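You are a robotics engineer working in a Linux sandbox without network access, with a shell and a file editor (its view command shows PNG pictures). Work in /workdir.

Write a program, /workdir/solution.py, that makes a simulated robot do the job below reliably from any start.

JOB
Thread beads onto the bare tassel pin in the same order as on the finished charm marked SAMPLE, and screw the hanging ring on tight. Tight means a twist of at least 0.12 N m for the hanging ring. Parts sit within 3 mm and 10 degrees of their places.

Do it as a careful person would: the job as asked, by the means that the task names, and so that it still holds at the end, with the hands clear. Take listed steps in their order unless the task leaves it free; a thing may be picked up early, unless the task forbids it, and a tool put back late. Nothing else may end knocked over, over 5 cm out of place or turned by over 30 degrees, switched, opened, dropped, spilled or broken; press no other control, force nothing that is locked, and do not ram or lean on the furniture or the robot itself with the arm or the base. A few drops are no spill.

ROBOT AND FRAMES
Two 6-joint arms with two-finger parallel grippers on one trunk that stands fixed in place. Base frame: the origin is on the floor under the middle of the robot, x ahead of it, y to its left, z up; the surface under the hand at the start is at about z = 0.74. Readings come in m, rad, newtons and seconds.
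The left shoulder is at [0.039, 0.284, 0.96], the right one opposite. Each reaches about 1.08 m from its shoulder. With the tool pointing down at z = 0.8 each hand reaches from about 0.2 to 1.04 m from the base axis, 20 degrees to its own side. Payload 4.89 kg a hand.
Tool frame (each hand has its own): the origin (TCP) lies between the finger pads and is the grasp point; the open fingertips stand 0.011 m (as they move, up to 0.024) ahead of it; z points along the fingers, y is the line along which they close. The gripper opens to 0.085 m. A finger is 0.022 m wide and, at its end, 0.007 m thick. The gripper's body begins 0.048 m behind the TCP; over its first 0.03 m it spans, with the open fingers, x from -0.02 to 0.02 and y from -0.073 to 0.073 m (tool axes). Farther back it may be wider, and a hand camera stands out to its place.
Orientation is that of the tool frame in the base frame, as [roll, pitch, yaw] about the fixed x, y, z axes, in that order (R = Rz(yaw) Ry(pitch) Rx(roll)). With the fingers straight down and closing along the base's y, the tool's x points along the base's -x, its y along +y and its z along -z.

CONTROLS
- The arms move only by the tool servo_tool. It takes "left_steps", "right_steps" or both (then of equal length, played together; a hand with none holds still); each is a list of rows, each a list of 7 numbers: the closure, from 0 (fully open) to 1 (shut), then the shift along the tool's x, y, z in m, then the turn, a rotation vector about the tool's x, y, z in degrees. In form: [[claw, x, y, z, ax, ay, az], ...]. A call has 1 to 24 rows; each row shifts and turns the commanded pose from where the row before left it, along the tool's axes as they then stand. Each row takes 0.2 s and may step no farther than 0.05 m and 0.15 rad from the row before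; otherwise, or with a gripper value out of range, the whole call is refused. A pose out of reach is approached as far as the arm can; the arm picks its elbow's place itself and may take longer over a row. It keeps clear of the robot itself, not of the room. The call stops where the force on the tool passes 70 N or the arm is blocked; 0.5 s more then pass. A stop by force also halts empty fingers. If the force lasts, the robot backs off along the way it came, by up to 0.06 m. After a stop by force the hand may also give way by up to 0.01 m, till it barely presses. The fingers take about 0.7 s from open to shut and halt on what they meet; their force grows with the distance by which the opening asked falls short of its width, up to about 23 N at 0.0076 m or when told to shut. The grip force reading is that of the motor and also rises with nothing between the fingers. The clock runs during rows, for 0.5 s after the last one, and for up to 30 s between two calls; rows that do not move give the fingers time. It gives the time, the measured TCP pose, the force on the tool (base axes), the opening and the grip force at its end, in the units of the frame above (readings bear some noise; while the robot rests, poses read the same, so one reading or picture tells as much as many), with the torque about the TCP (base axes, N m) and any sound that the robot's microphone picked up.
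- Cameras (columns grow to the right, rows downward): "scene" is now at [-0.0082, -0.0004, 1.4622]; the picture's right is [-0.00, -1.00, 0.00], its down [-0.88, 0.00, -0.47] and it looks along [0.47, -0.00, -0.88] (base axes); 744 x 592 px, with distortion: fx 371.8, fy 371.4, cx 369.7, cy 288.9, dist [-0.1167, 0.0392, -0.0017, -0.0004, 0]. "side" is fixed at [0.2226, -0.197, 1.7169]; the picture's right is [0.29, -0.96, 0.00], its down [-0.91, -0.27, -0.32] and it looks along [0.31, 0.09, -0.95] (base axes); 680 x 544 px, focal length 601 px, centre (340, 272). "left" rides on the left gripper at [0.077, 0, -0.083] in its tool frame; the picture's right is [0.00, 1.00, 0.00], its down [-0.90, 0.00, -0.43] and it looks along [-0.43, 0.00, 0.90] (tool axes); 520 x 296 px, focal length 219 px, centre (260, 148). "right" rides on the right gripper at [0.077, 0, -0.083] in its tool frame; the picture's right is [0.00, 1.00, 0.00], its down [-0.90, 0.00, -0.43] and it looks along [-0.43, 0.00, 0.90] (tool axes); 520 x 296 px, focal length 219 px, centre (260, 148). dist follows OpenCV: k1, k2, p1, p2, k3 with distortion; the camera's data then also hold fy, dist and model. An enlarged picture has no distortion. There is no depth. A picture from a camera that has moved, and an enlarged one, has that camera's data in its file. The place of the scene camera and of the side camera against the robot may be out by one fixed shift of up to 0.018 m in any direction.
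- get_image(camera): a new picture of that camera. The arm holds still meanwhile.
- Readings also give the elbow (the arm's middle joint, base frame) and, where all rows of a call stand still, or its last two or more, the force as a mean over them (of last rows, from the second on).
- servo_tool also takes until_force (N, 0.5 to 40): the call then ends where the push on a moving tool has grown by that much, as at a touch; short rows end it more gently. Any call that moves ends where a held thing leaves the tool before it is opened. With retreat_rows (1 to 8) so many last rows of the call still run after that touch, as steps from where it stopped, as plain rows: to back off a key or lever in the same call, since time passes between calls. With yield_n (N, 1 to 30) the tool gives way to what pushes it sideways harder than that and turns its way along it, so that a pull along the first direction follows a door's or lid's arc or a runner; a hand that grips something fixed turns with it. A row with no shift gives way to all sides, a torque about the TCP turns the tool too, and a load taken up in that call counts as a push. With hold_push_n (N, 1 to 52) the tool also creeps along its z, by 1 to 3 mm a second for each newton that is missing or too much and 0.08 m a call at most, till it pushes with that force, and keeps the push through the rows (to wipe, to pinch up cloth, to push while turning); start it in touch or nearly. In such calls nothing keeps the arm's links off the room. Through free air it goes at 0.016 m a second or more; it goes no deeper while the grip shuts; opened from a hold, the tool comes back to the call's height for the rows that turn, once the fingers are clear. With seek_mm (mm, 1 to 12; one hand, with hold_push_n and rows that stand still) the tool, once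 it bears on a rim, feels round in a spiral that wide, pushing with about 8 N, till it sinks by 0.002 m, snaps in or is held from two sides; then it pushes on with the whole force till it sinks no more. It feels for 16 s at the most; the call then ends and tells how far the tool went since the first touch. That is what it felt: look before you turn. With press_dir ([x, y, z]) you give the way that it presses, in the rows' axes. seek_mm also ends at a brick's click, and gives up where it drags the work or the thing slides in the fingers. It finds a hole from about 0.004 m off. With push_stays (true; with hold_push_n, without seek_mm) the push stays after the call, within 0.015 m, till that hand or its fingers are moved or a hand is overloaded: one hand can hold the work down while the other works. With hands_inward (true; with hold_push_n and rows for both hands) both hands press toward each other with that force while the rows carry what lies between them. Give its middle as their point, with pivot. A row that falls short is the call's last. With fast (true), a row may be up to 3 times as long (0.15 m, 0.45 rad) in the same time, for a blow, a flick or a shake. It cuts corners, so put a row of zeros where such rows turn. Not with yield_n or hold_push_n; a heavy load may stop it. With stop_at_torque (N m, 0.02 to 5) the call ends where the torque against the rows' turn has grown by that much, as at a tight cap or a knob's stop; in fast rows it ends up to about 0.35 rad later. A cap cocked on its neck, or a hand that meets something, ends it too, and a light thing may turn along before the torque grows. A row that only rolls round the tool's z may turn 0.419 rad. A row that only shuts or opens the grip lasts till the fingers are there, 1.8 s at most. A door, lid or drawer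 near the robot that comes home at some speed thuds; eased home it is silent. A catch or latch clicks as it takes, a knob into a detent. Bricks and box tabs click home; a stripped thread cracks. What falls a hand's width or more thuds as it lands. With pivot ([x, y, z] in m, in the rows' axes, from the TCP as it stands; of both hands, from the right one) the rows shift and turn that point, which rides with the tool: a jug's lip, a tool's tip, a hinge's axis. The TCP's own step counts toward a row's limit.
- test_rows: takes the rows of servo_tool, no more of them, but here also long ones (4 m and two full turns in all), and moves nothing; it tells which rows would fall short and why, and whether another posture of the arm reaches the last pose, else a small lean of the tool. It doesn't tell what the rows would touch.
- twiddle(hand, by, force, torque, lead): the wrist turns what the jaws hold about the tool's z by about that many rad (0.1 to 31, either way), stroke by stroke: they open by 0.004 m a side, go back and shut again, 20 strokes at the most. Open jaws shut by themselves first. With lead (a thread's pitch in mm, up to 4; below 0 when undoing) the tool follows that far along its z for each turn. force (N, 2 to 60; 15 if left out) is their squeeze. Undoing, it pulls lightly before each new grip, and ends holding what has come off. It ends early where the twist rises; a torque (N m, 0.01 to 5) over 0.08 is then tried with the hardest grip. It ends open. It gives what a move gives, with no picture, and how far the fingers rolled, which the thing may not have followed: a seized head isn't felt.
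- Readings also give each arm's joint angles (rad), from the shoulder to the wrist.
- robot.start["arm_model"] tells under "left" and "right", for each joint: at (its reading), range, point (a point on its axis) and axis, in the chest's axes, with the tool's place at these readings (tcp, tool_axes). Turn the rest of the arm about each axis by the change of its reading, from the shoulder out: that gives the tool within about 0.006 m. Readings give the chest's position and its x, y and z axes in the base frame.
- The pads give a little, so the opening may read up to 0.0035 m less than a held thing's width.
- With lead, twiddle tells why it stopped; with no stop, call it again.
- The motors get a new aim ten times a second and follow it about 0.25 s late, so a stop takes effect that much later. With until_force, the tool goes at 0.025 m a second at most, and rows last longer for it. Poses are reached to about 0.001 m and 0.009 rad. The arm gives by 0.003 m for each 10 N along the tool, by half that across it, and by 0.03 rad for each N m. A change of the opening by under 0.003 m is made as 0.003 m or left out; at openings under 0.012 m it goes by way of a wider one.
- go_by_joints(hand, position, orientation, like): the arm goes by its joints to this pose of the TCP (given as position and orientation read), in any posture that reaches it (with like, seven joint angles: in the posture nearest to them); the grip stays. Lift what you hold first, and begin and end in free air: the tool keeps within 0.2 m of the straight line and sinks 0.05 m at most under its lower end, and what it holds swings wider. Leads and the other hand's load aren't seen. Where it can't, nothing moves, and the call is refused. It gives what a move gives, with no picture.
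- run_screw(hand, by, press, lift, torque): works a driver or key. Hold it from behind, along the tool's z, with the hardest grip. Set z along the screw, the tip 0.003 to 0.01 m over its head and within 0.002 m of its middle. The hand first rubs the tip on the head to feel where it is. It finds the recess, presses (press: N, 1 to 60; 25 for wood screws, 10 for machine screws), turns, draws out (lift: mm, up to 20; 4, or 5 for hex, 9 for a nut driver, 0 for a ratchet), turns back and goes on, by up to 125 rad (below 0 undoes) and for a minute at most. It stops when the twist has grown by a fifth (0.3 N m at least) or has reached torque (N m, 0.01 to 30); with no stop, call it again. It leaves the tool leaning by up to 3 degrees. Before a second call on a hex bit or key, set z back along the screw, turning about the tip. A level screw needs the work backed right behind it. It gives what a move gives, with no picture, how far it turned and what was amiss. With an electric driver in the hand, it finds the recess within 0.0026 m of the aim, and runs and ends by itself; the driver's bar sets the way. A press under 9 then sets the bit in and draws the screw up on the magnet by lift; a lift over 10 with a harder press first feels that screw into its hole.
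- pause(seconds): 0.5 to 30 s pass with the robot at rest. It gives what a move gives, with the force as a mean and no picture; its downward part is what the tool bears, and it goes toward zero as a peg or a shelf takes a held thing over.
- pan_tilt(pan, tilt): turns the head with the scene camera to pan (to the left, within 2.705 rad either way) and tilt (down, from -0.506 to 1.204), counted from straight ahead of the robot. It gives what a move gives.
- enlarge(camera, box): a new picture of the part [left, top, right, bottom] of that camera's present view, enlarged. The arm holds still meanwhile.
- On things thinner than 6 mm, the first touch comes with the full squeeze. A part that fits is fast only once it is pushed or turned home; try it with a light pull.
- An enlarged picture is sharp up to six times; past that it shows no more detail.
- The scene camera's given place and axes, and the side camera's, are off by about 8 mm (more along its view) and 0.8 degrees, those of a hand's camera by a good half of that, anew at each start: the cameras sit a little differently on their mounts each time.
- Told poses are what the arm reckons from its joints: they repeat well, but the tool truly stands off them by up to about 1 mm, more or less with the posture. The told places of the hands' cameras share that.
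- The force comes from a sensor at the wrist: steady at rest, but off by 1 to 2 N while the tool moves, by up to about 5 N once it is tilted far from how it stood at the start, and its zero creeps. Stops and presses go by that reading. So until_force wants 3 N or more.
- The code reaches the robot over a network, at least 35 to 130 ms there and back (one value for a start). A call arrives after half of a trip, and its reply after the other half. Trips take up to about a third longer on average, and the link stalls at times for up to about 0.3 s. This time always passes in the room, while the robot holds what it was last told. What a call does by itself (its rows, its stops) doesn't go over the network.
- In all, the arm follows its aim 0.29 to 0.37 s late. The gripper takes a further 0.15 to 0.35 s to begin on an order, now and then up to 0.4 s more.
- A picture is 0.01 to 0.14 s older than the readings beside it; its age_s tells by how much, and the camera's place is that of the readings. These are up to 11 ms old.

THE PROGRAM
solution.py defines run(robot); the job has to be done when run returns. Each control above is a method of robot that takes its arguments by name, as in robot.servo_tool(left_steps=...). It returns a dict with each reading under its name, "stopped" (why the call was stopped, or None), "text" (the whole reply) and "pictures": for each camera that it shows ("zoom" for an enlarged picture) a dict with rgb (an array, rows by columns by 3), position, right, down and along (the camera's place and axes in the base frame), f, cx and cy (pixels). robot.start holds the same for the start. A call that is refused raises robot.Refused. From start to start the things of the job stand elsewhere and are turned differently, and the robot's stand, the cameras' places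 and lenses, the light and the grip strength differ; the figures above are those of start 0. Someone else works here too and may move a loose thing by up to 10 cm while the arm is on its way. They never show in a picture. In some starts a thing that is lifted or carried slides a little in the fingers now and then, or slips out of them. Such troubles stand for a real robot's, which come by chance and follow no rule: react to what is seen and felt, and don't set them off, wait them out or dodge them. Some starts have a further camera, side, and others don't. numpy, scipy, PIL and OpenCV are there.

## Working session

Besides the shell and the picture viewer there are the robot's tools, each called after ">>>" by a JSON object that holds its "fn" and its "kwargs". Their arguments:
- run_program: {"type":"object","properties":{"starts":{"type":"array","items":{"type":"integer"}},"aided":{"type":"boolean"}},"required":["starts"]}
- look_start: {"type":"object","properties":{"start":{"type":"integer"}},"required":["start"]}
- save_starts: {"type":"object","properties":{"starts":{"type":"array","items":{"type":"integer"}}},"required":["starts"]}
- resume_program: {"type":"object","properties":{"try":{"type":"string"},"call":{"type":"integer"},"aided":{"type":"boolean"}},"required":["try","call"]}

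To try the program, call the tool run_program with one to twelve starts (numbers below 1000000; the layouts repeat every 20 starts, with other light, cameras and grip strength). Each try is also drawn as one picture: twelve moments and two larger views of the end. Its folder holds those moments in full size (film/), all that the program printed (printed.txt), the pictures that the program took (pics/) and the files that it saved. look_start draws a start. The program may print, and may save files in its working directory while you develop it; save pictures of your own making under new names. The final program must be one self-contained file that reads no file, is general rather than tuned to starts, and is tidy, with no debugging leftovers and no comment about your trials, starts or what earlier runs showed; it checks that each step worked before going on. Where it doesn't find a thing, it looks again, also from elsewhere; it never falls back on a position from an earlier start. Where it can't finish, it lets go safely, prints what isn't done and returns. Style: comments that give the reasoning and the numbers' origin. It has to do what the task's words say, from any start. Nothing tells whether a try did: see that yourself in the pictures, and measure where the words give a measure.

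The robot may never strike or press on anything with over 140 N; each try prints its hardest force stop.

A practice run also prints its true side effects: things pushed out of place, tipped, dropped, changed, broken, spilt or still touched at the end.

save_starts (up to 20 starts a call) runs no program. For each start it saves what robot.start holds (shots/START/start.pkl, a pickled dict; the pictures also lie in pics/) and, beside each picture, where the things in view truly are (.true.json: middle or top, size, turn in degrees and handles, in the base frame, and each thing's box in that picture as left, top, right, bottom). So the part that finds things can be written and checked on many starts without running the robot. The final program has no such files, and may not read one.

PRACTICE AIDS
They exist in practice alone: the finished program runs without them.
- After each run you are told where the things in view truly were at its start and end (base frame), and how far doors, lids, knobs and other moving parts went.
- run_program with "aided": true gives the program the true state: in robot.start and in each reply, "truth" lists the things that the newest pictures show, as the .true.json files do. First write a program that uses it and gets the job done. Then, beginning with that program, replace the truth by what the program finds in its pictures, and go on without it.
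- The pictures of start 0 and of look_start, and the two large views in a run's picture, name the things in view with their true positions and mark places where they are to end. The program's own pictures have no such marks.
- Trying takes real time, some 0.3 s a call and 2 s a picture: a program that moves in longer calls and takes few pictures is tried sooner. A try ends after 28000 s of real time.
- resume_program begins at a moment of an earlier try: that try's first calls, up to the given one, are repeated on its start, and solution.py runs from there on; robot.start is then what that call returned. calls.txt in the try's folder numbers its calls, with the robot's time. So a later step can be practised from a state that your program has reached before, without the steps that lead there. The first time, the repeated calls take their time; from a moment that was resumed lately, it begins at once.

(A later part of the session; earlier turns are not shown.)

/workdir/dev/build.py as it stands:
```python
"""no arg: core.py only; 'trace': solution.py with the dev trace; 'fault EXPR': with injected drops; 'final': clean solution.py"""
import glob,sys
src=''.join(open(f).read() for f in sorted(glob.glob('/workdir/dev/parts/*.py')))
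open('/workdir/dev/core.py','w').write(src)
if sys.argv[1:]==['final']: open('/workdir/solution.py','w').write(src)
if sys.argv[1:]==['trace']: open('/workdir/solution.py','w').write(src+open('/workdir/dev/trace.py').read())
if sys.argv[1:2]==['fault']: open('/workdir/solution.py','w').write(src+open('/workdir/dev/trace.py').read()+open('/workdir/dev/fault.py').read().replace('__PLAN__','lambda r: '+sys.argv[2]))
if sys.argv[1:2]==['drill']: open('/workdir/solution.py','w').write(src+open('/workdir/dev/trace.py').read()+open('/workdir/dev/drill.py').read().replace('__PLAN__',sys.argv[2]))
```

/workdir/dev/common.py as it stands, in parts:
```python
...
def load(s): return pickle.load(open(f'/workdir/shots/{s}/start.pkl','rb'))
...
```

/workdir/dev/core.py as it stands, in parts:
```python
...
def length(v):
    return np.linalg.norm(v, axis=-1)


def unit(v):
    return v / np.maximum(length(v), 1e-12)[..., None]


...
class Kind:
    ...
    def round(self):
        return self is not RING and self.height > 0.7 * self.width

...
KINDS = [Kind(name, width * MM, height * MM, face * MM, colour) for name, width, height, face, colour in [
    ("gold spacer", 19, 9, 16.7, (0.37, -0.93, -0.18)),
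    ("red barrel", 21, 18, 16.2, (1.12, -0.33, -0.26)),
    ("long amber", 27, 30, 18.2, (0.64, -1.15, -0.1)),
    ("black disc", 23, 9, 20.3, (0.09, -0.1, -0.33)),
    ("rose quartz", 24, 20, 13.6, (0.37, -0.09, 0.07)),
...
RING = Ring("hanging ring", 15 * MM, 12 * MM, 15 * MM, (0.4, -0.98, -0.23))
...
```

```bash
cd /workdir; python dev/build.py trace; cat dev/parts/45_find*; cat dev/t_table.py
```

```text
# ---------------------------------------------------------------- finding things in pictures

# How far a fit may move what stands flat on the desk: shifts in m, turns in rad.
LEVEL = (0.01, 0.01, 1e-5, 1e-5, 1e-5, 0.1)
# Log ratios red/green and blue/green, as measured in pictures.
TASSEL, GREY = (0.8, -0.15), (0.0, 0.0)


def hunt(views, probes, places, yaws, count):
    """The count most likely poses of a fixture, by colour alone. Each probe is a shade, a
    point of the fixture, and +1 if the shade belongs there or -1 if it doesn't."""
    turns = turn(yaws[:, None] * Z)
    score = np.zeros((len(yaws), len(places)))
    for view in views:
        colour = tint(cv2.blur(view.rgb, (3, 3)))[..., :2]
        likeness = {shade: cv2.blur(np.exp(-np.square(length(colour - np.float32(shade)) / 0.25)), (5, 5))
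                    for shade, _, _ in probes}
        shown = view.inside(view.project(places), -40)
        for shade, point, sign in probes if shown.any() else ():
            uv = view.project(places[shown] + (turns @ point)[:, None])
            score[:, shown] += sign * pick(likeness[shade], uv) * view.inside(uv)
    poses = []
    for _ in range(count):
        yaw, place = np.unravel_index(score.argmax(), score.shape)
        poses.append((places[place], turns[yaw]))
        score[:, length(places - places[place]) < 0.03] = -np.inf
    return poses


def settle(view, outline, t, R, within, yaw=9):
    """Fit what stands flat on the desk, from a guess so many m and degrees off."""
    shifts = lattice(2.5 * length(t - view.eye) / view.f, within * X, within * Y)
    turns = turn(np.outer(np.arange(-yaw, yaw + 1, 3) * DEG, Z)) @ R
    guesses = [(search([view], outline, t, S, shifts), S) for S in turns]
    t, R = max(guesses, key=lambda pose: match([view], outline, *pose))
    return fit([view], outline, t, R, LEVEL, (3, 2, 2, 1.5))


def pad_outline(_eye):
    """The open finger pads in the tool frame: the light strip along the side that faces the
    camera, and the rim of the gripping face. Sizes in mm, fitted to close pictures."""
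    edges = [[(x, y, -7), (x, y, -36)] for x, y in ((11, 0.3), (11, 1.9), (11, 7), (-11, 0.3))]
    edges += [[(11, 2.7, z), (11, 6.2, z)] for z in (-2.6, -37)] * 4    # short, so they count more
    edges += [[(-6, 0.3, 0.7), (6, 0.3, 0.7)], [(-9, 0.3, -37), (9, 0.3, -37)]]
    edges = np.array(edges) * MM + (0, OPEN / 2, fingertip(OPEN))
    return segments(np.r_[edges, edges * (1, -1, 1)], 1 * MM)


def stand_outline(eye):
    """The edges of a stand and its two tabs that its own boxes don't hide."""
    edges = [edge for low, high in STAND for edge in box_edges(low, high, eye)]
    (_, _, _), (x, y, z) = TABS
    for side in (-1, 1):
        corners = np.array([(x, STAND[0, 1, 1], z), (x, y, z), (-x, y, z), (-x, STAND[0, 1, 1], z)]) * (1, side, 1)
        edges += list(zip(corners, corners[1:]))
    points, tangents = segments(edges, 4 * MM)
    probes = points[:, None] + unit(eye - points)[:, None] * np.arange(0.003, 0.16, 0.006)[:, None]
    hidden = nearest([Block(np.zeros(3), np.eye(3), low, high) for low, high in STAND], probes).min(1) == 0
    return points[~hidden], tangents[~hidden]


def board_outline(_eye):
    corners = BOARD[1] * [(1, 1, 1), (1, -1, 1), (-1, -1, 1), (-1, 1, 1), (1, 1, 1)]
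    return segments(list(zip(corners, corners[1:])), 8 * MM)


# A stand shows the red tassel along its middle, and no red round that.
STAND_PROBES = [(TASSEL, height * Z + shift, -0.25 if shift.any() else 1)
                for height in (0.03, 0.045, 0.06, 0.075, FOOT) for shift in 0.022 * np.array([0 * X, X, -X, Y, -Y])]
# The board is grey just inside each edge and not outside.
BOARD_PROBES = [(GREY, turn(side * DEG * Z) @ (BOARD[1, 0] - 0.008 * sign, along, 0), sign)
                for side in range(0, 360, 90) for along in (-0.07, 0.07) for sign in (-1, 1)]


def spots(view):
    """Places on the desk where something bead-sized differs from its surroundings, the clearest
    first. Asking that it differ in ten of twelve directions rules out the wood's grain and the
    board's edges and corners. The faintest bead, the black disc in glare, differs by 0.09."""
    cell = 2 * MM
    x, y = np.meshgrid(np.arange(0.1, 1.25, cell), np.arange(-0.9, 0.9, cell))
    places = np.dstack([x, y, np.full_like(x, DESK + 0.01)])
    shown = view.inside(view.project(places), 0)
    left, top, wide, high = cv2.boundingRect(shown.astype(np.uint8))
    if min(wide, high) < 10:
        return []
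    places, shown = (array[top:top + high, left:left + wide] for array in (places, shown))
    colour = cv2.medianBlur(pick(tint(cv2.blur(view.rgb, (2, 2))), view.project(places)), 5)
    cells = np.dstack(np.meshgrid(range(wide), range(high)))
    around = 0.023 / cell * heading(np.arange(12) * 30 * DEG)[:, :2]
    contrast = np.sort([length(colour - pick(colour, cells + step)) for step in around], 0)[2]
    contrast = cv2.GaussianBlur(cv2.erode(contrast * shown, np.ones((3, 3))), (0, 0), 2)
    peak = (contrast > 0.07) & (contrast == cv2.dilate(contrast, np.ones((13, 13))))
    return places[peak][np.argsort(-contrast[peak])]


def ground_light(view):
    return np.median(tint(view.rgb[::4, ::4])[..., 2])


def thing_tints(view, thing):
    """Two tints of a thing, away from its hole. Glare bleaches lit faces and the desk colours shaded
    ones, so the hue is that of its darkest or of its middle third; the lightness is the darkest's."""
    rim = silhouette(thing.kind.cloud, (view.eye - thing.t) @ thing.R, 32)[0] @ thing.R.T
    points = thing.t + np.multiply.outer(np.arange(0.5, 0.97, 0.02), rim).reshape(-1, 3)
    pixels = tint(pick(view.rgb, view.project(points)))
    dark, middle, _ = (np.median(third, 0) for third in np.array_split(pixels[np.argsort(pixels[:, 2])], 3))
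    return np.array([(*hue[:2], dark[2] - ground_light(view)) for hue in (dark, middle)])


def evidence(view, outline, t, R):
    """Clear edges count for a pose and missing ones against it. A mean would favour poses
    that show little but their silhouette."""
    return (view.agreement(*view.trace(outline, t, R)[1:]) - 0.3).sum()


def resting_turns(kind):
    """The orientations in which a thing may rest, in groups. A bead stands, lies, or leans on the
    board's edge. The ring stands, or lies on its cap's rim and its loop, rolled less or more."""
    def turned(tilt, rolls, step, end):
        yaw, roll = grid(np.arange(0, end, step) * DEG, np.multiply(rolls, DEG))
        return turn(yaw[:, None] * Z) @ turn(tilt * DEG * Y) @ turn(roll[:, None] * Z)

    if kind is RING:
        return turned(0, [0], 15, 180), turned(104, (78, 102), 6, 360), turned(98, (60, 120), 6, 360)
    return turned(0, [0], 1, 1), turned(90, [0], 15, 180), turned(20, [0], 45, 360)


def faced(view, kind, t):
    """The orientation that lays a bead's face on the clearest edges. A round bead may rest any
    way up, and its silhouette tells little of that."""
    tilt, yaw = grid(np.arange(0, 70, 3) * DEG, np.arange(0, 360, 3) * DEG)
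    R = swing(Z, unit(view.eye - t)) @ turn(tilt[:, None] * heading(yaw))
    points, tangents = (part @ R.swapaxes(1, 2) for part in kind.rims(1))
    return R[view.agreement(*view.draw(t + points, tangents)).sum(1).argmax()]


def locate(view, kind, place, floor):
    """The best pose for a thing of this kind that covers a place, and its match."""
    def worth(pose):
        return evidence(view, kind.outline, *pose[:2]) + 3 * (pose[1][2, 2] > 0.9999)   # most stand upright

    def resting(R, sight):
        """The place of a thing at rest that is seen in line with a point."""
        leaning = 0.9 < abs(R[2, 2]) < 0.99 and not kind.round
        height = (DESK if leaning else floor) - (kind.cloud @ R.T)[:, 2].min()
        middle = Thing(kind, np.zeros(3), R).middle
        return view.at_height(view.project(sight), height + middle[2]) - middle

    def guess(R):
        along, step = heading(bearing(R[:, 2])), 3 * length(place - view.eye) / view.f
        far = kind.width / 2 + 4 * MM * (kind is RING)
        shifts = lattice(step, far * along, kind.width / 2 * np.cross(Z, along))
        return search([view], kind.outline, resting(R, place), R, shifts), R

    def refined(t, R):
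        tilt = 1e-3 if R[2, 2] > 0.9999 else 0.1
        return fit([view], kind.outline, t, R, (0.003, 0.003, 0.0005, tilt, tilt, 0.2), (5, 3, 2, 1.5, 1.5))

    fits = [refined(*pose) for turns in resting_turns(kind) for pose in sorted(map(guess, turns), key=worth)[-2:]]
    if kind.round:
        t = max(fits, key=worth)[0]
        R = faced(view, kind, t)
        fits.append(refined(resting(R, t), R))
    t, R, score = max(fits, key=worth)
    return Thing(kind, t, R), score


def identify(view, place, floor, kinds=(*KINDS, RING)):
    """The thing near a place in a close picture, by shape and colour together, or None.
    A fit to the wood's grain finds edges along a third of its outline at most."""
    patch = tint(pick(view.rgb, view.project(place + lattice(2 * MM, 0.01 * X, 0.01 * Y))))
    best, most = None, 0.38
    for kind in kinds:
        patch[:, 2] = kind.colour[2]
        if np.percentile(kind.unlike(patch), 10) < 1.5:     # enough of its hue to be worth a fit
            thing, score = locate(view, kind, place, floor)
            miss = kind.unlike(thing_tints(view, thing)).min()
            if miss < 2.7 and score - 0.17 * miss > most:
                best, most = thing, score - 0.17 * miss
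    return best


def find_held(view, held, gap, way):
    """Where a thing sits between the pads, and its match; all in the tool frame. The pads centre
    it, but it may have turned about the line of closing or its own axis, and slid along them. One
    picture tells too little of the distance, so it has to be told which way it can have slid."""
    def outline(eye):
        points, tangents = held.kind.outline(eye)
        keep = np.abs(points @ held.R[1]) < gap / 2 - 0.8 * MM     # the pads hide its sides
        return points[keep], tangents[keep]

    def worth(guess):
        """Most of the time nothing has moved."""
        return (evidence(view, outline, *guess[:2]) - 0.3 * length(guess[0] - t) / MM
                - 0.1 * angle(R.T @ guess[1]) / DEG)

    way = unit(way * (1, 0, 1))
    frame = np.stack([np.cross(Y, way), Y, way], 1)
    view, t, R = view.within(np.zeros(3), frame), held.t * (1, 0, 1) @ frame, frame.T @ held.R
    shifts = lattice(0.4 * MM, 0.4 * MM * Y, 10 * MM * Z)
    pitch, roll = grid(range(-48, 49, 4), range(-90, 90, 15) if held.kind is RING else [0])
    guesses = [(search([view], outline, t, S, shifts), S)
               for S in turn(np.outer(pitch, DEG * Y)) @ R @ turn(np.outer(roll, DEG * Z))]
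    fits = [fit([view], outline, *guess, (1e-5, 0.0005, 0.002, 0.05, 0.05, 0.05), (3, 2, 1.5, 1.5))
            for guess in sorted(guesses, key=worth)[-3:] + [(t, R)]]
    t, R, score = max(fits, key=worth)
    return Thing(held.kind, frame @ t, frame @ R), score


def rod_outline(low, high, eye):
    """Both sides of the 3 mm pin, between two heights counted from its tip."""
    side = 1.5 * MM * unit(np.cross(Z, eye))
    return segments([(sign * side + low * Z, sign * side + high * Z) for sign in (-1, 1)], 0.6 * MM)


def pin_outline(bare, eye):
    """The top of the pin: so much bare rod, which ends in a cone 3 mm long."""
    cone = np.vstack([circle(0.6 * MM, 0, 16)[0], circle(1.5 * MM, -3 * MM, 16)[0]])
    points, tangents = silhouette(cone, eye, 24)
    keep = points[:, :2] @ unit(eye[:2]) < 0.3 * MM     # the near side lies against the rod
    return join((points[keep], tangents[keep]), rod_outline(-min(bare, 0.012), -3 * MM, eye))


def find_tip(view, guess, bare, within):
    """The pin's tip near a guess, and its match. Its height is known, its lean is not. Brass on
    wood makes a faint cone, so it also counts that the rod's sides go no farther."""
    outline, upright = partial(pin_outline, bare), np.eye(3)
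    shifts = lattice(1.5 * length(guess - view.eye) / view.f, within * X, within * Y)
    beyond = matches([view], partial(rod_outline, 0, 0.007), guess, upright, shifts)
    worth = matches([view], outline, guess, upright, shifts) - 0.7 * np.maximum(beyond, 0)
    t = guess + shifts[np.argmax(worth - 0.25 * (length(shifts) / within) ** 2)]
    t, _, score = fit([view], outline, t, upright, (0.0005, 0.0005, 1e-5, 0.02, 0.02, 1e-5), (2, 1.5, 1.5))
    return t, score


def flank_outline(kind, eye):
    """The lower part of a bead's silhouette, which the bead above it leaves free."""
    points, tangents = silhouette(kind.cloud, eye, 64)
    keep = points[:, 2] < 0.3 * kind.height
    return points[keep], tangents[keep]


def read_stack(view, foot):
    """The beads on a pin from the bottom up, in a picture from the side. Each is the kind whose
    flanks and colour fit best on top of those before it. The ring or the bare pin ends it."""
    stack, light = [], ground_light(view)
    facing = bearing(view.eye - foot)
    shifts = lattice(0.4 * MM, 2 * MM * heading(facing + np.pi / 2), 2 * MM * Z)
    front = heading(facing + np.arange(-50, 51, 10) * DEG)
    while foot[2] < DESK + TIP - 0.012:    # the last 8 mm are for the ring
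        options = []
        for kind in KINDS:
            outline = partial(flank_outline, kind)
            t = search([view], outline, foot + kind.height / 2 * Z, np.eye(3), shifts)
            skin = t + 0.48 * kind.width * front + np.outer((-0.2, 0, 0.2), kind.height * Z)[:, None]
            colour = np.median(tint(pick(view.rgb, view.project(skin))), (0, 1)) - light * Z
            options.append((match([view], outline, t, np.eye(3)) - 0.2 * kind.unlike(colour), kind, t))
        worth, kind, t = max(options, key=lambda option: option[0])
        if worth < max(0.2, matches([view], partial(rod_outline, 0.002, 0.009), foot, np.eye(3), shifts).max()):
            break
        stack.append(kind)
        # The height is reckoned from the beads' sizes, so that errors don't add up.
        foot = np.r_[t[:2], foot[2] + kind.height]
    return stack
"""all candidate fits of every close-up on the desk -> /tmp/table/RUN.pkl"""
import sys,os; sys.path.insert(0,'/workdir/dev')
from sets import *
from multiprocessing import Pool
cv2.setNumThreads(1); os.makedirs('/tmp/table',exist_ok=True)
def per(run):
    if os.path.exists(f'/tmp/table/{run}.pkl'): return
    out=[]
    for q,_ in collect([run])[0]:
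        place=q['point']
        if place[2]>.78: continue
        v=vw(q); B=[t for t in q['truth'] if t['name']=='bead board']; floor=DESK
        if B and (np.abs((place-B[0]['centre'])@turn(B[0]['yaw']*DEG*Z))[:2]<.095).all(): floor+=.006
        T=[(nm(t),np.array(t['centre']),t['tilt']) for t in q['truth'] if nm(t) in BY and length(np.array(t['centre'])-place)<.05]
        patch=tint(pick(v.rgb,v.project(place+lattice(2*MM,0.01*X,0.01*Y)))); C=[]
        for kind in BY.values():
            patch[:,2]=kind.colour[2]; pc=np.percentile(kind.unlike(patch),10)
            if pc<2.0:
                th,sc=locate(v,kind,place,floor)
                C.append(dict(kind=kind.name,pc=pc,sc=sc,ev=evidence(v,kind.outline,th.t,th.R),miss=kind.unlike(thing_tints(v,th)),t=th.t,R=th.R,middle=th.middle))
        out.append(dict(run=run,n=q['n'],place=place,eye=v.eye,T=T,C=C))
    pickle.dump(out,open(f'/tmp/table/{run}.pkl','wb'))
runs=[os.path.basename(p) for g in sys.argv[1:] for p in sorted(glob.glob('/workdir/runs/'+g))]
with Pool(2) as p: p.map(per,runs,1)
```

>>> {"fn": "run_program", "kwargs": {"starts": [183,192,190,188], "aided": true}}

```text
start 183: the program ran to its end; ended at 558 s after 368 calls; force stops 0; side effects: none; picture: runs/040_start183/film.png
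truly, at the start (base frame, m): gold spacer bead middle [0.966, -0.012, 0.744], turned -39.0 degrees; red barrel bead middle [0.813, 0.05, 0.749], turned -55.0 degrees; long amber bead middle [0.723, 0.246, 0.755], turned -135.0 degrees; black disc bead middle [1.034, 0.236, 0.75], turned 146.0 degrees; rose quartz bead middle [0.766, 0.146, 0.75], turned 53.0 degrees; white disc bead middle [0.664, 0.356, 0.744], turned -162.0 degrees; green jade bead middle [0.717, 0.31, 0.747], turned 119.0 degrees; gold spacer bead middle [0.654, 0.274, 0.744], turned 55.0 degrees; hanging ring middle [0.871, 0.085, 0.757], turned -14.0 degrees; finished charm middle [0.734, 0.465, 0.885], turned -45.0 degrees; staple box middle [0.419, 0.476, 0.759], turned -50.0 degrees; tassel pin middle [0.812, 0.303, 0.871], turned -45.0 degrees; paper clip box middle [0.486, 0.543, 0.76], turned -41.0 degrees; rubber band tin middle [0.554, 0.61, 0.761], turned -48.0 degrees
truly, at the end (base frame, m): gold spacer bead middle [0.811, 0.302, 0.856], turned 68.0 degrees; red barrel bead middle [0.812, 0.302, 0.87], turned -45.0 degrees; long amber bead middle [0.811, 0.302, 0.894], turned -116.0 degrees; black disc bead middle [0.812, 0.302, 0.913], turned -82.0 degrees; rose quartz bead middle [0.812, 0.303, 0.928], turned 168.0 degrees; white disc bead middle [0.811, 0.303, 0.942], turned 176.0 degrees; green jade bead middle [0.811, 0.302, 0.954], turned 131.0 degrees; gold spacer bead middle [0.811, 0.302, 0.965], turned 67.0 degrees; hanging ring middle [0.812, 0.303, 0.987], turned -10.0 degrees
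The sample, from the bottom: gold spacer, red barrel, long amber, black disc, rose quartz, white disc, green jade, gold spacer
Trying again: the left arm was stopped: stopped in row 11 (left hand): the held thing left the tool; the commanded pose is now the measured one.
The ring took 4.1 turns, and a twist of 0.21 N m.
Done.
calls 368 pics 112 real 628 sim 558

start 192: the program ran to its end; ended at 518 s after 350 calls; force stops 0; side effects: none; picture: runs/040_start192/film.png
truly, at the start (base frame, m): gold spacer bead middle [0.777, 0.187, 0.744], turned 37.0 degrees; red barrel bead middle [0.707, 0.39, 0.749], turned -79.0 degrees; long amber bead middle [0.93, -0.07, 0.755], turned 124.0 degrees; black disc bead middle [0.952, 0.331, 0.744], turned -97.0 degrees; rose quartz bead middle [0.87, 0.388, 0.75], turned 52.0 degrees; white disc bead middle [0.76, 0.131, 0.744], turned -94.0 degrees; green jade bead middle [0.836, 0.221, 0.747], turned 52.0 degrees; gold spacer bead middle [0.588, 0.263, 0.744], turned -142.0 degrees; hanging ring middle [0.609, 0.325, 0.757], turned -25.0 degrees; staple box middle [0.419, 0.476, 0.759], turned -50.0 degrees; finished charm middle [0.734, 0.465, 0.885], turned -45.0 degrees; paper clip box middle [0.486, 0.543, 0.76], turned -41.0 degrees; blank card box middle [0.327, 0.568, 0.76], turned -42.0 degrees; rubber band tin middle [0.554, 0.61, 0.761], turned -48.0 degrees; mini stapler middle [0.395, 0.635, 0.763], turned -51.0 degrees; tassel pin middle [0.812, 0.303, 0.871], turned -45.0 degrees
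truly, at the end (base frame, m): gold spacer bead middle [0.811, 0.303, 0.856], turned 31.0 degrees; red barrel bead middle [0.812, 0.303, 0.87], turned -124.0 degrees; long amber bead middle [0.812, 0.303, 0.894], turned 43.0 degrees; black disc bead middle [0.812, 0.303, 0.913], turned -47.0 degrees; rose quartz bead middle [0.812, 0.303, 0.928], turned 49.0 degrees; white disc bead middle [0.812, 0.303, 0.942], turned -91.0 degrees; green jade bead middle [0.812, 0.303, 0.954], turned 41.0 degrees; gold spacer bead middle [0.812, 0.303, 0.965], turned -156.0 degrees; hanging ring middle [0.812, 0.303, 0.987], turned -84.0 degrees
The sample, from the bottom: gold spacer, red barrel, long amber, black disc, rose quartz, white disc, green jade, gold spacer
The ring took 4.1 turns, and a twist of 0.26 N m.
Done.
calls 350 pics 109 real 578 sim 518

start 190: the program ran to its end; ended at 488 s after 320 calls; force stops 0; side effects: none; picture: runs/040_start190/film.png
truly, at the start (base frame, m): gold spacer bead middle [0.509, -0.424, 0.744], turned -59.0 degrees; red barrel bead middle [0.674, -0.253, 0.75], turned 70.0 degrees; long amber bead middle [0.45, -0.108, 0.755], turned 112.0 degrees; black disc bead middle [0.447, 0.064, 0.744], turned 61.0 degrees; rose quartz bead middle [0.74, -0.332, 0.75], turned 27.0 degrees; white disc bead middle [0.399, -0.208, 0.744], turned -38.0 degrees; green jade bead middle [0.577, 0.089, 0.747], turned -42.0 degrees; gold spacer bead middle [0.696, -0.099, 0.744], turned -164.0 degrees; hanging ring middle [0.666, -0.008, 0.757], turned 79.0 degrees; finished charm middle [0.648, 0.11, 0.885], turned -90.0 degrees; blue barrel bead middle [0.495, -0.26, 0.755], turned 90.0 degrees; tassel pin middle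 [0.588, -0.06, 0.871], turned -90.0 degrees; purple amethyst bead middle [0.557, -0.324, 0.756], turned 90.0 degrees; bead board middle [0.559, -0.263, 0.743], turned -90.0 degrees; rubber band tin middle [0.623, 0.34, 0.761], turned -93.0 degrees; paper clip box middle [0.528, 0.34, 0.76], turned -86.0 degrees
truly, at the end (base frame, m): gold spacer bead middle [0.588, -0.06, 0.965], turned 7.0 degrees; red barrel bead middle [0.588, -0.06, 0.87], turned -54.0 degrees; long amber bead middle [0.587, -0.06, 0.894], turned 120.0 degrees; black disc bead middle [0.588, -0.06, 0.913], turned 33.0 degrees; rose quartz bead middle [0.588, -0.06, 0.928], turned 46.0 degrees; white disc bead middle [0.588, -0.06, 0.942], turned -13.0 degrees; green jade bead middle [0.588, -0.06, 0.954], turned -73.0 degrees; gold spacer bead middle [0.588, -0.06, 0.856], turned -145.0 degrees; hanging ring middle [0.588, -0.06, 0.987], turned 17.0 degrees
The sample, from the bottom: gold spacer, red barrel, long amber, black disc, rose quartz, white disc, green jade, gold spacer
The ring took 4.1 turns, and a twist of 0.20 N m.
Done.
calls 320 pics 95 real 563 sim 488

start 188: the program ran to its end; ended at 579 s after 362 calls; force stops 0; side effects: none; picture: runs/040_start188/film.png
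truly, at the start (base frame, m): gold spacer bead middle [0.597, -0.058, 0.744], turned -10.0 degrees; red barrel bead middle [0.649, -0.17, 0.749], turned -48.0 degrees; long amber bead middle [0.456, 0.004, 0.752], turned -91.0 degrees; black disc bead middle [0.524, -0.189, 0.75], turned -35.0 degrees; rose quartz bead middle [0.421, -0.391, 0.75], turned -4.0 degrees; white disc bead middle [0.574, -0.383, 0.744], turned -23.0 degrees; green jade bead middle [0.353, 0.102, 0.747], turned -14.0 degrees; gold spacer bead middle [0.573, -0.01, 0.744], turned 145.0 degrees; hanging ring middle [0.42, 0.038, 0.757], turned 13.0 degrees; finished charm middle [0.548, 0.11, 0.885], turned -90.0 degrees; tassel pin middle [0.488, -0.06, 0.871], turned -90.0 degrees; rubber band tin middle [0.523, 0.34, 0.761], turned -93.0 degrees; paper clip box middle [0.428, 0.34, 0.76], turned -86.0 degrees; purple amethyst bead middle [0.439, -0.299, 0.756], turned 89.0 degrees; staple box middle [0.333, 0.34, 0.759], turned -95.0 degrees; bead board middle [0.443, -0.239, 0.743], turned -91.0 degrees
truly, at the end (base frame, m): gold spacer bead middle [0.489, -0.06, 0.965], turned -7.0 degrees; red barrel bead middle [0.488, -0.059, 0.87], turned -23.0 degrees; long amber bead middle [0.488, -0.06, 0.894], turned -157.0 degrees; black disc bead middle [0.488, -0.06, 0.913], turned -26.0 degrees; rose quartz bead middle [0.489, -0.06, 0.928], turned 61.0 degrees; white disc bead middle [0.488, -0.06, 0.942], turned 10.0 degrees; green jade bead middle [0.489, -0.06, 0.954], turned -49.0 degrees; gold spacer bead middle [0.488, -0.06, 0.856], turned 132.0 degrees; hanging ring middle [0.488, -0.06, 0.987], turned -37.0 degrees
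The sample, from the bottom: gold spacer, red barrel, long amber, black disc, rose quartz, white disc, green jade, gold spacer
Trying again: the fingers got no proper hold of the long amber.
The ring took 4.1 turns, and a twist of 0.21 N m.
Done.
calls 362 pics 111 real 683 sim 579
```

```bash
cd /workdir; ls /tmp/table; grep -n "amber" runs/040_start188/trace.txt | head -40; cat dev/sets.py | head -60
```

```text
020_start104.pkl
020_start105.pkl
020_start106.pkl
020_start109.pkl
020_start110.pkl
020_start111.pkl
020_start113.pkl
020_start114.pkl
020_start115.pkl
020_start116.pkl
020_start117.pkl
020_start119.pkl
021_start121.pkl
021_start125.pkl
022_start129.pkl
022_start136.pkl
022_start137.pkl
022_start139.pkl
022_start141.pkl
022_start142.pkl
025_start137.pkl
025_start139.pkl
025_start141.pkl
027_start125.pkl
027_start129.pkl
027_start136.pkl
027_start137.pkl
031_start120.pkl
031_start122.pkl
031_start123.pkl
031_start124.pkl
031_start127.pkl
031_start131.pkl
031_start135.pkl
031_start138.pkl
032_start142.pkl
032_start145.pkl
032_start149.pkl
032_start153.pkl
032_start155.pkl
032_start156.pkl
47:[43 t=30] identify long amber [462.0, 0.0, 750.0] tilt 87/85 err [1.0, 0.7, 1.5]
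104:[115 t=138] identify long amber [457.0, 4.7, 753.5] tilt 86/85 err [-1.1, 1.2, 1.4]
105:[115 t=138] == grip long amber left lean 20 way 0.94 open 12.0 [-0.0, 0.0, 15.3] [-0.5, 0.5, 2.2, 0.3, -0.2, 0.5]
108:[120 t=152] held long amber [0.6, -0.4, 15.6] moved [0.1, -1.0, -0.0] turned [-0.7 -1.   0.6] 0.36
111:[122 t=156] TROUBLE in pick_up Trouble('the fingers got no proper hold of the long amber')
113:[129 t=177] identify long amber [454.9, 5.2, 753.4] tilt 86/85 err [-1.2, 0.9, 1.4]
114:[129 t=177] == grip long amber right lean 37 way 0.8 open 7.0 [3.0, -0.0, 16.0] [0.9, 0.7, 1.9, 0.0, -0.6, 1.5]
117:[135 t=193] held long amber [4.2, -0.1, 15.5] moved [1.7, -0.8, -1.2] turned [0.5 0.7 0.6] 0.46
122:[143 t=208] held long amber [3.9, -0.2, 15.7] moved [-0.3, -0.1, 0.2] turned [ 0.1 -0.2 -0. ] 0.73
129:[148 t=220] identify long amber [488.7, -59.1, 893.5] tilt 0/0 err [0.5, 1.5, -0.4]
"""collect close-ups and in-hand pictures of traced runs: sets.py 'GLOB' ... -> /tmp/sets.pkl"""
import sys; sys.path.insert(0,'/workdir/dev')
from rec import *; import glob
BY={k.name:k for k in KINDS+[RING]}
def nm(t): return t['name'].replace(' bead','')
def collect(globs):
    close,held=[],[]
    for run in sorted(sum((glob.glob('/workdir/runs/'+g) for g in globs),[])):
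        try: L=pickle.load(open(run+'/log.pkl','rb'))
        except FileNotFoundError: continue
        q=None
        for e in L:
            if e['tag']=='view': q=e; q['run']=run.split('/')[-1]
            elif not q or not q.get('truth'): continue
            elif e['tag']=='say' and e['text'].startswith('identify') and e['n']==q['n']:
                T=[t for t in q['truth'] if nm(t) in BY and length((np.array(t['centre'])-q['point'])[:2])<.016 and abs(t['centre'][2]-q['point'][2])<.013]
                T.sort(key=lambda t:length(np.array(t['centre'])-q['point']))
                close.append((q,T[0] if T else None))
            elif e['tag']=='held':
                pos=q['p']+q['R']@np.array([0,0,.02]); T=[t for t in q['truth'] if nm(t)==e['kind']]
                if T: held.append((q,e,min(T,key=lambda t:length(np.array(t['centre'])-pos))))
    return close,held
def vw(q):
    p=dict(q); 
    if p['rgb'].ndim==1: p['rgb']=cv2.imdecode(p['rgb'],1)
    return View(p,q['eye'],q['axes'])
if __name__=='__main__':
    S=collect(sys.argv[1:]); pickle.dump(S,open('/tmp/sets.pkl','wb')); print(len(S[0]),sum(t is not None for _,t in S[0]),len(S[1]))
```

```bash
cd /workdir; cat > dev/t_rule.py <<'E'
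import sys; sys.path.insert(0,'/workdir/dev')
from rec import *; import glob
BY={k.name:k for k in KINDS+[RING]}
D=[e for f in sorted(glob.glob('/tmp/table/*.pkl')) for e in pickle.load(open(f,'rb'))]
def aside(e,p):
    u=unit(e['place']-e['eye']); d=p-e['place']; return length(d-(d@u)*u)
def centre(c): return c['t']+c['R'][:,2]*(.0112 if c['kind']=='hanging ring' else 0)
def verdict(e,c):
    """ok / wrong(kind on a true thing) / phantom / missed / neighbour / none"""
    near=[t for t in e['T'] if aside(e,t[1])<.010 and t[1][2]<.78]
    if c is None: return 'missed' if near else 'none'
    hit=[t for t in e['T'] if t[0]==c['kind'] and aside(dict(place=t[1],eye=e['eye']),centre(c))<.005]
    if hit: return 'ok' if (not near or any(t[0]==c['kind'] for t in near)) else 'neighbour'
    return 'wrong' if near else 'phantom'
def cur(e,pre=1.5):
    best,most=None,.38
    for c in e['C']:
        m=c['miss'].min()
        if c['pc']<pre and m<2.7 and c['sc']-.17*m>most: best,most=c,c['sc']-.17*m
    return best
def show(e,c,v):
    print(v,e['run'],e['n'],'true',[(t[0][:5],round(aside(e,t[1])*1000),round(t[2])) for t in e['T'] if aside(e,t[1])<.03],'->',c and c['kind'][:5],
          [f"{k['kind'][:5]} pc{k['pc']:.1f} sc{k['sc']:.2f} ev{k['ev']:.0f} m{k['miss'].min():.1f} d{aside(e,k['middle'])*1000:.0f} t{np.degrees(np.arccos(abs(k['R'][2,2]))):.0f}" for k in e['C'] if k['miss'].min()<3.2 and k['sc']>.35])
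def tally(rule,verbose=False):
    n=Counter()
    for e in D:
        c=rule(e); v=verdict(e,c); n[v]+=1
        if verbose and v not in('ok','none'): show(e,c,v)
    return dict(n)
if __name__=='__main__':
    print(len(D)); print(tally(cur,True)); print(tally(partial(cur,pre=2.0)))
E
python dev/t_rule.py
```

```text
3740
wrong 025_start137 350 true [('hangi', 1, 104)] -> gold  ['gold  pc0.4 sc0.70 ev33 m0.1 d8 t0', 'long  pc1.1 sc0.42 ev10 m1.8 d1 t67', 'black pc1.5 sc0.48 ev15 m2.1 d9 t90', 'rose  pc1.8 sc0.42 ev10 m2.4 d11 t17', 'white pc1.7 sc0.48 ev15 m2.7 d9 t90', 'hangi pc0.4 sc0.76 ev58 m0.7 d1 t75']
phantom 025_start142 69 true [] -> black ['gold  pc1.4 sc0.47 ev8 m2.2 d12 t86', 'black pc0.3 sc0.50 ev10 m0.6 d12 t88', 'white pc0.1 sc0.50 ev10 m2.8 d12 t88']
wrong 027_start125 561 true [('hangi', 2, 104)] -> gold  ['gold  pc0.3 sc0.75 ev37 m0.2 d8 t22', 'long  pc1.1 sc0.35 ev4 m1.7 d0 t65', 'black pc1.5 sc0.46 ev14 m2.3 d10 t0', 'rose  pc1.7 sc0.41 ev9 m2.2 d11 t23', 'white pc1.8 sc0.46 ev14 m2.9 d10 t0', 'hangi pc0.5 sc0.78 ev60 m0.5 d1 t73']
wrong 027_start125 682 true [('hangi', 9, 103)] -> gold  ['gold  pc0.3 sc0.49 ev9 m0.3 d5 t88', 'black pc0.8 sc0.42 ev6 m1.4 d7 t89', 'rose  pc1.6 sc0.41 ev9 m2.4 d17 t68', 'white pc0.6 sc0.42 ev6 m2.2 d7 t89', 'hangi pc0.4 sc0.53 ev31 m0.7 d5 t76']
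wrong 027_start125 794 true [('hangi', 8, 103)] -> gold  ['gold  pc0.2 sc0.55 ev20 m0.3 d3 t88', 'black pc1.6 sc0.38 ev6 m2.5 d5 t21', 'white pc1.9 sc0.38 ev6 m3.1 d5 t21', 'hangi pc0.4 sc0.41 ev14 m0.6 d5 t78']
missed 027_start125 813 true [('long ', 6, 0)] -> None ['gold  pc1.3 sc0.41 ev9 m1.5 d3 t88', 'hangi pc1.2 sc0.36 ev8 m1.3 d3 t0']
wrong 027_start125 959 true [('hangi', 7, 103)] -> gold  ['gold  pc0.3 sc0.48 ev9 m0.3 d6 t87', 'rose  pc1.6 sc0.37 ev6 m2.4 d16 t45', 'hangi pc0.3 sc0.49 ev26 m0.5 d4 t78']
wrong 027_start125 994 true [('hangi', 5, 105)] -> gold  ['gold  pc0.3 sc0.61 ev15 m0.5 d13 t87', 'black pc0.9 sc0.43 ev6 m1.6 d10 t89', 'rose  pc1.6 sc0.42 ev10 m2.6 d13 t74', 'white pc1.0 sc0.43 ev6 m2.9 d10 t89', 'hangi pc0.4 sc0.55 ev32 m0.5 d4 t79']
wrong 027_start125 995 true [('hangi', 8, 105)] -> gold  ['gold  pc0.3 sc0.67 ev18 m0.5 d0 t87', 'black pc1.2 sc0.48 ev9 m1.9 d1 t88', 'rose  pc1.6 sc0.41 ev9 m2.6 d5 t20', 'white pc1.5 sc0.48 ev9 m2.9 d1 t88', 'hangi pc0.4 sc0.59 ev39 m0.4 d10 t76']
wrong 027_start125 1007 true [('hangi', 7, 105)] -> gold  ['gold  pc0.4 sc0.61 ev15 m0.5 d2 t90', 'rose  pc1.7 sc0.40 ev9 m2.9 d4 t86', 'hangi pc0.4 sc0.48 ev24 m0.5 d10 t80']
wrong 027_start125 1080 true [('hangi', 7, 105)] -> gold  ['gold  pc0.2 sc0.53 ev18 m0.4 d2 t87', 'black pc1.0 sc0.37 ev6 m2.5 d4 t21', 'white pc1.2 sc0.37 ev6 m3.2 d4 t21', 'hangi pc0.3 sc0.53 ev30 m0.6 d6 t78']
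wrong 027_start129 600 true [('white', 1, 0)] -> black ['black pc0.3 sc0.91 ev50 m1.2 d1 t0', 'rose  pc1.3 sc0.70 ev19 m2.3 d3 t89', 'white pc0.2 sc0.91 ev50 m1.5 d1 t0', 'blue  pc1.9 sc0.56 ev22 m2.3 d3 t18']
wrong 027_start129 650 true [('hangi', 1, 104)] -> gold  ['gold  pc0.4 sc0.74 ev36 m0.6 d9 t0', 'long  pc1.2 sc0.36 ev5 m1.9 d2 t48', 'black pc1.1 sc0.49 ev15 m1.9 d10 t0', 'rose  pc1.4 sc0.50 ev17 m2.3 d9 t21', 'white pc1.3 sc0.49 ev15 m2.7 d10 t0', 'hangi pc0.5 sc0.70 ev52 m0.5 d1 t76']
wrong 027_start129 796 true [('hangi', 0, 104)] -> gold  ['gold  pc0.4 sc0.79 ev40 m0.7 d7 t20', 'long  pc1.2 sc0.36 ev5 m2.0 d12 t0', 'black pc1.1 sc0.55 ev20 m1.6 d9 t0', 'rose  pc1.5 sc0.55 ev21 m2.5 d6 t21', 'white pc1.3 sc0.55 ev20 m2.6 d9 t0', 'hangi pc0.5 sc0.76 ev60 m0.6 d3 t72']
phantom 031_start120 792 true [] -> black ['gold  pc1.2 sc0.47 ev8 m2.0 d10 t90', 'black pc0.5 sc0.51 ev10 m0.8 d9 t87', 'white pc0.4 sc0.51 ev10 m2.1 d9 t87']
wrong 031_start122 160 true [('hangi', 2, 104)] -> gold  ['gold  pc0.4 sc0.74 ev36 m0.4 d8 t0', 'hangi pc0.4 sc0.68 ev50 m0.5 d2 t75']
wrong 031_start124 100 true [('hangi', 3, 104)] -> gold  ['gold  pc0.4 sc0.77 ev38 m0.6 d10 t0', 'long  pc1.1 sc0.43 ev11 m1.8 d5 t42', 'black pc1.4 sc0.48 ev14 m2.3 d9 t0', 'rose  pc1.7 sc0.46 ev13 m2.7 d9 t21', 'hangi pc0.5 sc0.78 ev63 m0.9 d1 t76']
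wrong 031_start124 154 true [('hangi', 2, 115)] -> gold  ['gold  pc0.2 sc0.56 ev12 m0.4 d6 t87', 'hangi pc0.3 sc0.41 ev14 m0.6 d1 t75']
phantom 031_start124 238 true [] -> black ['gold  pc1.5 sc0.42 ev10 m2.2 d6 t90', 'black pc0.3 sc0.57 ev13 m0.6 d6 t88', 'white pc0.1 sc0.57 ev13 m2.6 d6 t88']
wrong 031_start124 263 true [('hangi', 8, 115)] -> black ['gold  pc0.5 sc0.66 ev17 m1.6 d12 t89', 'long  pc1.3 sc0.37 ev5 m2.2 d6 t56', 'black pc0.8 sc0.54 ev11 m0.9 d15 t89', 'rose  pc1.6 sc0.38 ev7 m2.3 d11 t25', 'white pc0.6 sc0.54 ev11 m2.6 d15 t89', 'blue  pc1.9 sc0.52 ev18 m2.1 d11 t28', 'hangi pc0.7 sc0.62 ev42 m1.5 d5 t71']
wrong 031_start124 334 true [('hangi', 4, 115)] -> gold  ['gold  pc0.5 sc0.68 ev31 m0.7 d11 t19', 'long  pc1.3 sc0.36 ev5 m2.1 d3 t62', 'black pc0.7 sc0.47 ev14 m2.3 d9 t23', 'hangi pc0.6 sc0.58 ev36 m0.6 d1 t78']
wrong 031_start124 533 true [('hangi', 2, 104)] -> gold  ['gold  pc0.3 sc0.69 ev32 m0.4 d9 t0', 'long  pc0.9 sc0.38 ev6 m1.9 d16 t24', 'black pc0.9 sc0.50 ev10 m2.0 d10 t89', 'rose  pc1.4 sc0.40 ev9 m2.3 d9 t22', 'white pc1.1 sc0.50 ev10 m2.9 d10 t89', 'hangi pc0.4 sc0.66 ev48 m0.5 d1 t75']
wrong 031_start127 106 true [('hangi', 5, 104)] -> gold  ['gold  pc0.2 sc0.81 ev41 m0.3 d10 t0', 'long  pc1.0 sc0.41 ev5 m2.0 d10 t88', 'black pc1.1 sc0.47 ev14 m1.7 d10 t22', 'rose  pc1.2 sc0.46 ev13 m2.0 d10 t11', 'white pc1.4 sc0.47 ev14 m2.5 d10 t22', 'hangi pc0.3 sc0.86 ev73 m0.6 d4 t75']
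wrong 031_start135 165 true [('hangi', 4, 104)] -> gold  ['gold  pc0.4 sc0.82 ev43 m0.7 d9 t0', 'long  pc1.1 sc0.39 ev7 m2.0 d14 t0', 'black pc1.1 sc0.58 ev23 m1.7 d11 t0', 'rose  pc1.4 sc0.55 ev20 m2.1 d9 t17', 'white pc1.4 sc0.58 ev23 m2.9 d11 t0', 'hangi pc0.4 sc0.79 ev65 m0.7 d0 t74']
wrong 031_start138 213 true [('hangi', 3, 104)] -> gold  ['gold  pc0.3 sc0.75 ev37 m0.4 d9 t0', 'long  pc0.9 sc0.40 ev7 m2.0 d16 t28', 'black pc1.1 sc0.45 ev12 m1.8 d11 t20', 'rose  pc1.4 sc0.46 ev13 m1.9 d12 t0', 'white pc1.4 sc0.45 ev12 m2.3 d11 t20', 'hangi pc0.3 sc0.78 ev64 m1.5 d1 t76']
wrong 031_start138 288 true [('hangi', 4, 104)] -> gold  ['gold  pc0.3 sc0.79 ev40 m0.5 d10 t23', 'long  pc1.1 sc0.38 ev6 m1.9 d13 t20', 'black pc1.3 sc0.51 ev17 m2.3 d7 t0', 'rose  pc1.4 sc0.41 ev9 m2.5 d12 t0', 'white pc1.5 sc0.51 ev17 m3.1 d7 t0', 'hangi pc0.5 sc0.75 ev60 m0.9 d0 t76']
wrong 032_start153 36 true [('red b', 0, 0)] -> rose  ['red b pc1.6 sc0.94 ev53 m1.7 d1 t0', 'rose  pc1.1 sc0.74 ev21 m1.9 d2 t89']
wrong 032_start153 229 true [('hangi', 2, 104)] -> gold  ['gold  pc0.4 sc0.83 ev44 m0.6 d10 t22', 'long  pc1.1 sc0.50 ev16 m2.0 d14 t0', 'black pc1.3 sc0.58 ev23 m1.7 d11 t0', 'rose  pc1.6 sc0.63 ev27 m2.5 d9 t23', 'white pc1.5 sc0.58 ev23 m2.7 d11 t0', 'hangi pc0.4 sc0.75 ev59 m0.8 d1 t72']
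phantom 032_start153 266 true [] -> black ['gold  pc1.7 sc0.49 ev15 m2.4 d5 t88', 'black pc0.5 sc0.58 ev13 m0.7 d10 t89', 'white pc0.3 sc0.58 ev13 m2.9 d10 t89', 'hangi pc1.8 sc0.36 ev6 m2.4 d8 t0']
phantom 032_start153 267 true [] -> black ['gold  pc1.7 sc0.50 ev16 m2.5 d7 t88', 'black pc0.4 sc0.55 ev12 m0.8 d9 t89', 'white pc0.2 sc0.55 ev12 m3.2 d9 t89', 'hangi pc1.8 sc0.35 ev5 m2.4 d5 t0']
phantom 032_start153 269 true [] -> black ['gold  pc1.7 sc0.42 ev10 m2.3 d9 t89', 'black pc0.4 sc0.52 ev10 m0.6 d9 t89', 'white pc0.2 sc0.52 ev10 m2.1 d9 t89']
phantom 032_start153 455 true [] -> black ['gold  pc1.7 sc0.41 ev9 m2.4 d7 t87', 'black pc0.4 sc0.52 ev10 m0.5 d9 t89', 'white pc0.2 sc0.52 ev10 m2.2 d9 t89', 'hangi pc1.8 sc0.35 ev5 m2.4 d3 t0']
phantom 032_start153 457 true [] -> black ['gold  pc1.7 sc0.47 ev8 m2.4 d9 t89', 'black pc0.4 sc0.52 ev11 m0.7 d8 t87', 'white pc0.2 sc0.52 ev11 m2.9 d8 t87']
phantom 032_start153 473 true [] -> black ['gold  pc1.6 sc0.45 ev7 m2.2 d4 t90', 'black pc0.3 sc0.49 ev9 m0.5 d8 t88', 'white pc0.2 sc0.49 ev9 m2.6 d8 t88', 'hangi pc1.7 sc0.43 ev12 m2.1 d12 t0']
phantom 032_start153 474 true [] -> black ['gold  pc1.7 sc0.42 ev6 m2.2 d7 t88', 'black pc0.4 sc0.49 ev9 m0.4 d10 t89', 'white pc0.1 sc0.49 ev9 m2.4 d10 t89', 'green pc2.0 sc0.37 ev3 m2.1 d6 t89', 'hangi pc1.8 sc0.38 ev7 m2.3 d10 t0']
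phantom 032_start153 475 true [] -> black ['gold  pc1.7 sc0.47 ev8 m2.2 d4 t88', 'black pc0.3 sc0.49 ev9 m0.4 d1 t89', 'white pc0.1 sc0.49 ev9 m2.3 d1 t89', 'green pc2.0 sc0.39 ev4 m2.1 d5 t83', 'hangi pc1.8 sc0.44 ev13 m2.3 d10 t0']
phantom 032_start153 477 true [] -> black ['gold  pc1.7 sc0.37 ev4 m2.2 d4 t90', 'black pc0.4 sc0.52 ev10 m0.6 d2 t87', 'white pc0.2 sc0.52 ev10 m2.7 d2 t87', 'hangi pc1.8 sc0.42 ev12 m2.1 d11 t0']
phantom 032_start155 626 true [] -> black ['gold  pc1.7 sc0.48 ev9 m2.0 d9 t88', 'black pc0.3 sc0.54 ev12 m0.4 d4 t88', 'white pc0.1 sc0.54 ev12 m2.6 d4 t88', 'hangi pc1.7 sc0.38 ev7 m2.0 d10 t0']
phantom 032_start156 310 true [('red b', 29, 0), ('green', 22, 180)] -> white ['gold  pc1.5 sc0.50 ev10 m2.9 d3 t88', 'long  pc1.8 sc0.49 ev15 m2.8 d13 t47', 'black pc0.7 sc0.54 ev12 m2.3 d2 t89', 'white pc0.6 sc0.54 ev12 m0.7 d2 t89', 'blue  pc1.9 sc0.38 ev4 m2.3 d6 t88', 'hangi pc1.6 sc0.57 ev36 m2.9 d13 t79']
neighbour 032_start156 453 true [('green', 1, 180), ('purpl', 14, 0)] -> purpl ['green pc0.2 sc0.66 ev30 m0.3 d1 t0', 'blue  pc2.0 sc0.46 ev13 m3.1 d3 t0', 'purpl pc0.3 sc0.78 ev39 m0.7 d15 t2']
neighbour 032_start156 455 true [('green', 1, 180), ('purpl', 14, 0)] -> purpl ['green pc0.2 sc0.66 ev30 m0.3 d1 t0', 'purpl pc0.3 sc0.74 ev36 m0.7 d15 t3']
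missed 032_start156 469 true [('long ', 10, 85)] -> None ['gold  pc2.0 sc0.54 ev20 m2.3 d2 t20', 'red b pc1.7 sc0.42 ev10 m1.7 d4 t21', 'long  pc1.7 sc0.48 ev15 m1.8 d8 t0', 'black pc0.6 sc0.44 ev12 m2.7 d4 t89', 'rose  pc1.2 sc0.40 ev8 m2.5 d6 t20', 'hangi pc1.9 sc0.35 ev6 m1.6 d6 t82']
{'ok': 2200, 'none': 1498, 'wrong': 24, 'phantom': 14, 'missed': 2, 'neighbour': 2}
{'ok': 2200, 'none': 1497, 'wrong': 23, 'phantom': 14, 'missed': 2, 'neighbour': 4}
```

```bash
cd /workdir; cat > /tmp/r1.py <<'E'
import sys; sys.path.insert(0,'/workdir/dev')
from t_rule import *
import itertools
for e in D:
    for c in e['C']: c['m']=c['miss'].min(); c['d']=aside(e,c['middle'])*1000; c['v']=verdict(e,c)
    e['v0']=verdict(e,None)
def rule(e,pre,a,b,c_,thr,mm=2.7):
    best,most=None,thr
    for c in e['C']:
        w=c['sc']-a*c['m']+b*c['ev']-c_*c['d']
        if c['pc']<pre and c['m']<mm and w>most: best,most=c,w
    return best
def rule2(e,pre,k,c_,thr,mm=2.7):
    best,most=None,thr
    for c in e['C']:
        w=c['ev']-k*c['m']-c_*c['d']
        if c['pc']<pre and c['m']<mm and w>most: best,most=c,w
    return best
def cnt(f):
    n=Counter()
    for e in D:
        c=f(e); n[c['v'] if c else e['v0']]+=1
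    return n
def bad(n): return 2*n['wrong']+n['phantom']+2*n['missed']+n['neighbour']
R=[]
for pre,k,c_,thr in itertools.product((1.5,2.),(4,6,8,10,12,15),(0,.3,.6,1.),(0,3,6,9,12)):
    n=cnt(lambda e:rule2(e,pre,k,c_,thr)); R.append((bad(n),('ev',pre,k,c_,thr),dict(n)))
for pre,a,b,c_,thr in itertools.product((2.,),(.17,.25,.33),(.005,.01,.02),(0,.005,.01,.02),(.3,.4,.5,.6,.7)):
    n=cnt(lambda e:rule(e,pre,a,b,c_,thr)); R.append((bad(n),('mix',pre,a,b,c_,thr),dict(n)))
R.sort(key=lambda r:r[0])
for r in [r for r in R if r[1][0]=='ev'][:10]+[r for r in R if r[1][0]=='mix'][:10]: print(r)
E
python /tmp/r1.py; pkill -f t_table.py
```

```text
(10, ('ev', 2.0, 6, 1.0, 9), {'ok': 2222, 'none': 1513, 'wrong': 2, 'missed': 3})
(10, ('ev', 2.0, 8, 1.0, 6), {'ok': 2222, 'none': 1513, 'wrong': 2, 'missed': 3})
(10, ('ev', 2.0, 10, 0.6, 6), {'ok': 2222, 'none': 1513, 'wrong': 2, 'missed': 3})
(10, ('ev', 2.0, 12, 0.6, 6), {'ok': 2222, 'none': 1513, 'wrong': 2, 'missed': 3})
(10, ('ev', 2.0, 15, 0.6, 3), {'ok': 2222, 'none': 1513, 'wrong': 2, 'missed': 3})
(11, ('ev', 2.0, 6, 0.6, 9), {'ok': 2222, 'none': 1512, 'phantom': 1, 'wrong': 2, 'missed': 3})
(11, ('ev', 2.0, 12, 0.3, 6), {'ok': 2222, 'none': 1512, 'wrong': 2, 'missed': 3, 'neighbour': 1})
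(12, ('ev', 1.5, 6, 0.6, 9), {'ok': 2221, 'none': 1513, 'wrong': 2, 'missed': 4})
(12, ('ev', 1.5, 6, 1.0, 9), {'ok': 2221, 'none': 1513, 'wrong': 2, 'missed': 4})
(12, ('ev', 1.5, 8, 1.0, 6), {'ok': 2221, 'none': 1513, 'wrong': 2, 'missed': 4})
(14, ('mix', 2.0, 0.17, 0.02, 0.02, 0.7), {'ok': 2220, 'none': 1513, 'wrong': 3, 'missed': 4})
(14, ('mix', 2.0, 0.25, 0.02, 0, 0.7), {'ok': 2220, 'none': 1512, 'wrong': 3, 'missed': 3, 'neighbour': 2})
(14, ('mix', 2.0, 0.25, 0.02, 0.02, 0.6), {'ok': 2220, 'none': 1513, 'wrong': 3, 'missed': 4})
(14, ('mix', 2.0, 0.25, 0.02, 0.02, 0.7), {'ok': 2220, 'none': 1513, 'wrong': 3, 'missed': 4})
(14, ('mix', 2.0, 0.33, 0.01, 0.01, 0.5), {'ok': 2220, 'none': 1513, 'wrong': 3, 'missed': 4})
(14, ('mix', 2.0, 0.33, 0.02, 0, 0.7), {'ok': 2220, 'none': 1512, 'wrong': 2, 'missed': 4, 'neighbour': 2})
(14, ('mix', 2.0, 0.33, 0.02, 0.02, 0.6), {'ok': 2220, 'none': 1513, 'wrong': 3, 'missed': 4})
(14, ('mix', 2.0, 0.33, 0.02, 0.02, 0.7), {'ok': 2220, 'none': 1513, 'wrong': 3, 'missed': 4})
(15, ('mix', 2.0, 0.17, 0.01, 0.005, 0.6), {'ok': 2219, 'none': 1513, 'wrong': 3, 'missed': 4, 'neighbour': 1})
(15, ('mix', 2.0, 0.17, 0.01, 0.01, 0.6), {'ok': 2219, 'none': 1513, 'wrong': 3, 'missed': 4, 'neighbour': 1})
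```

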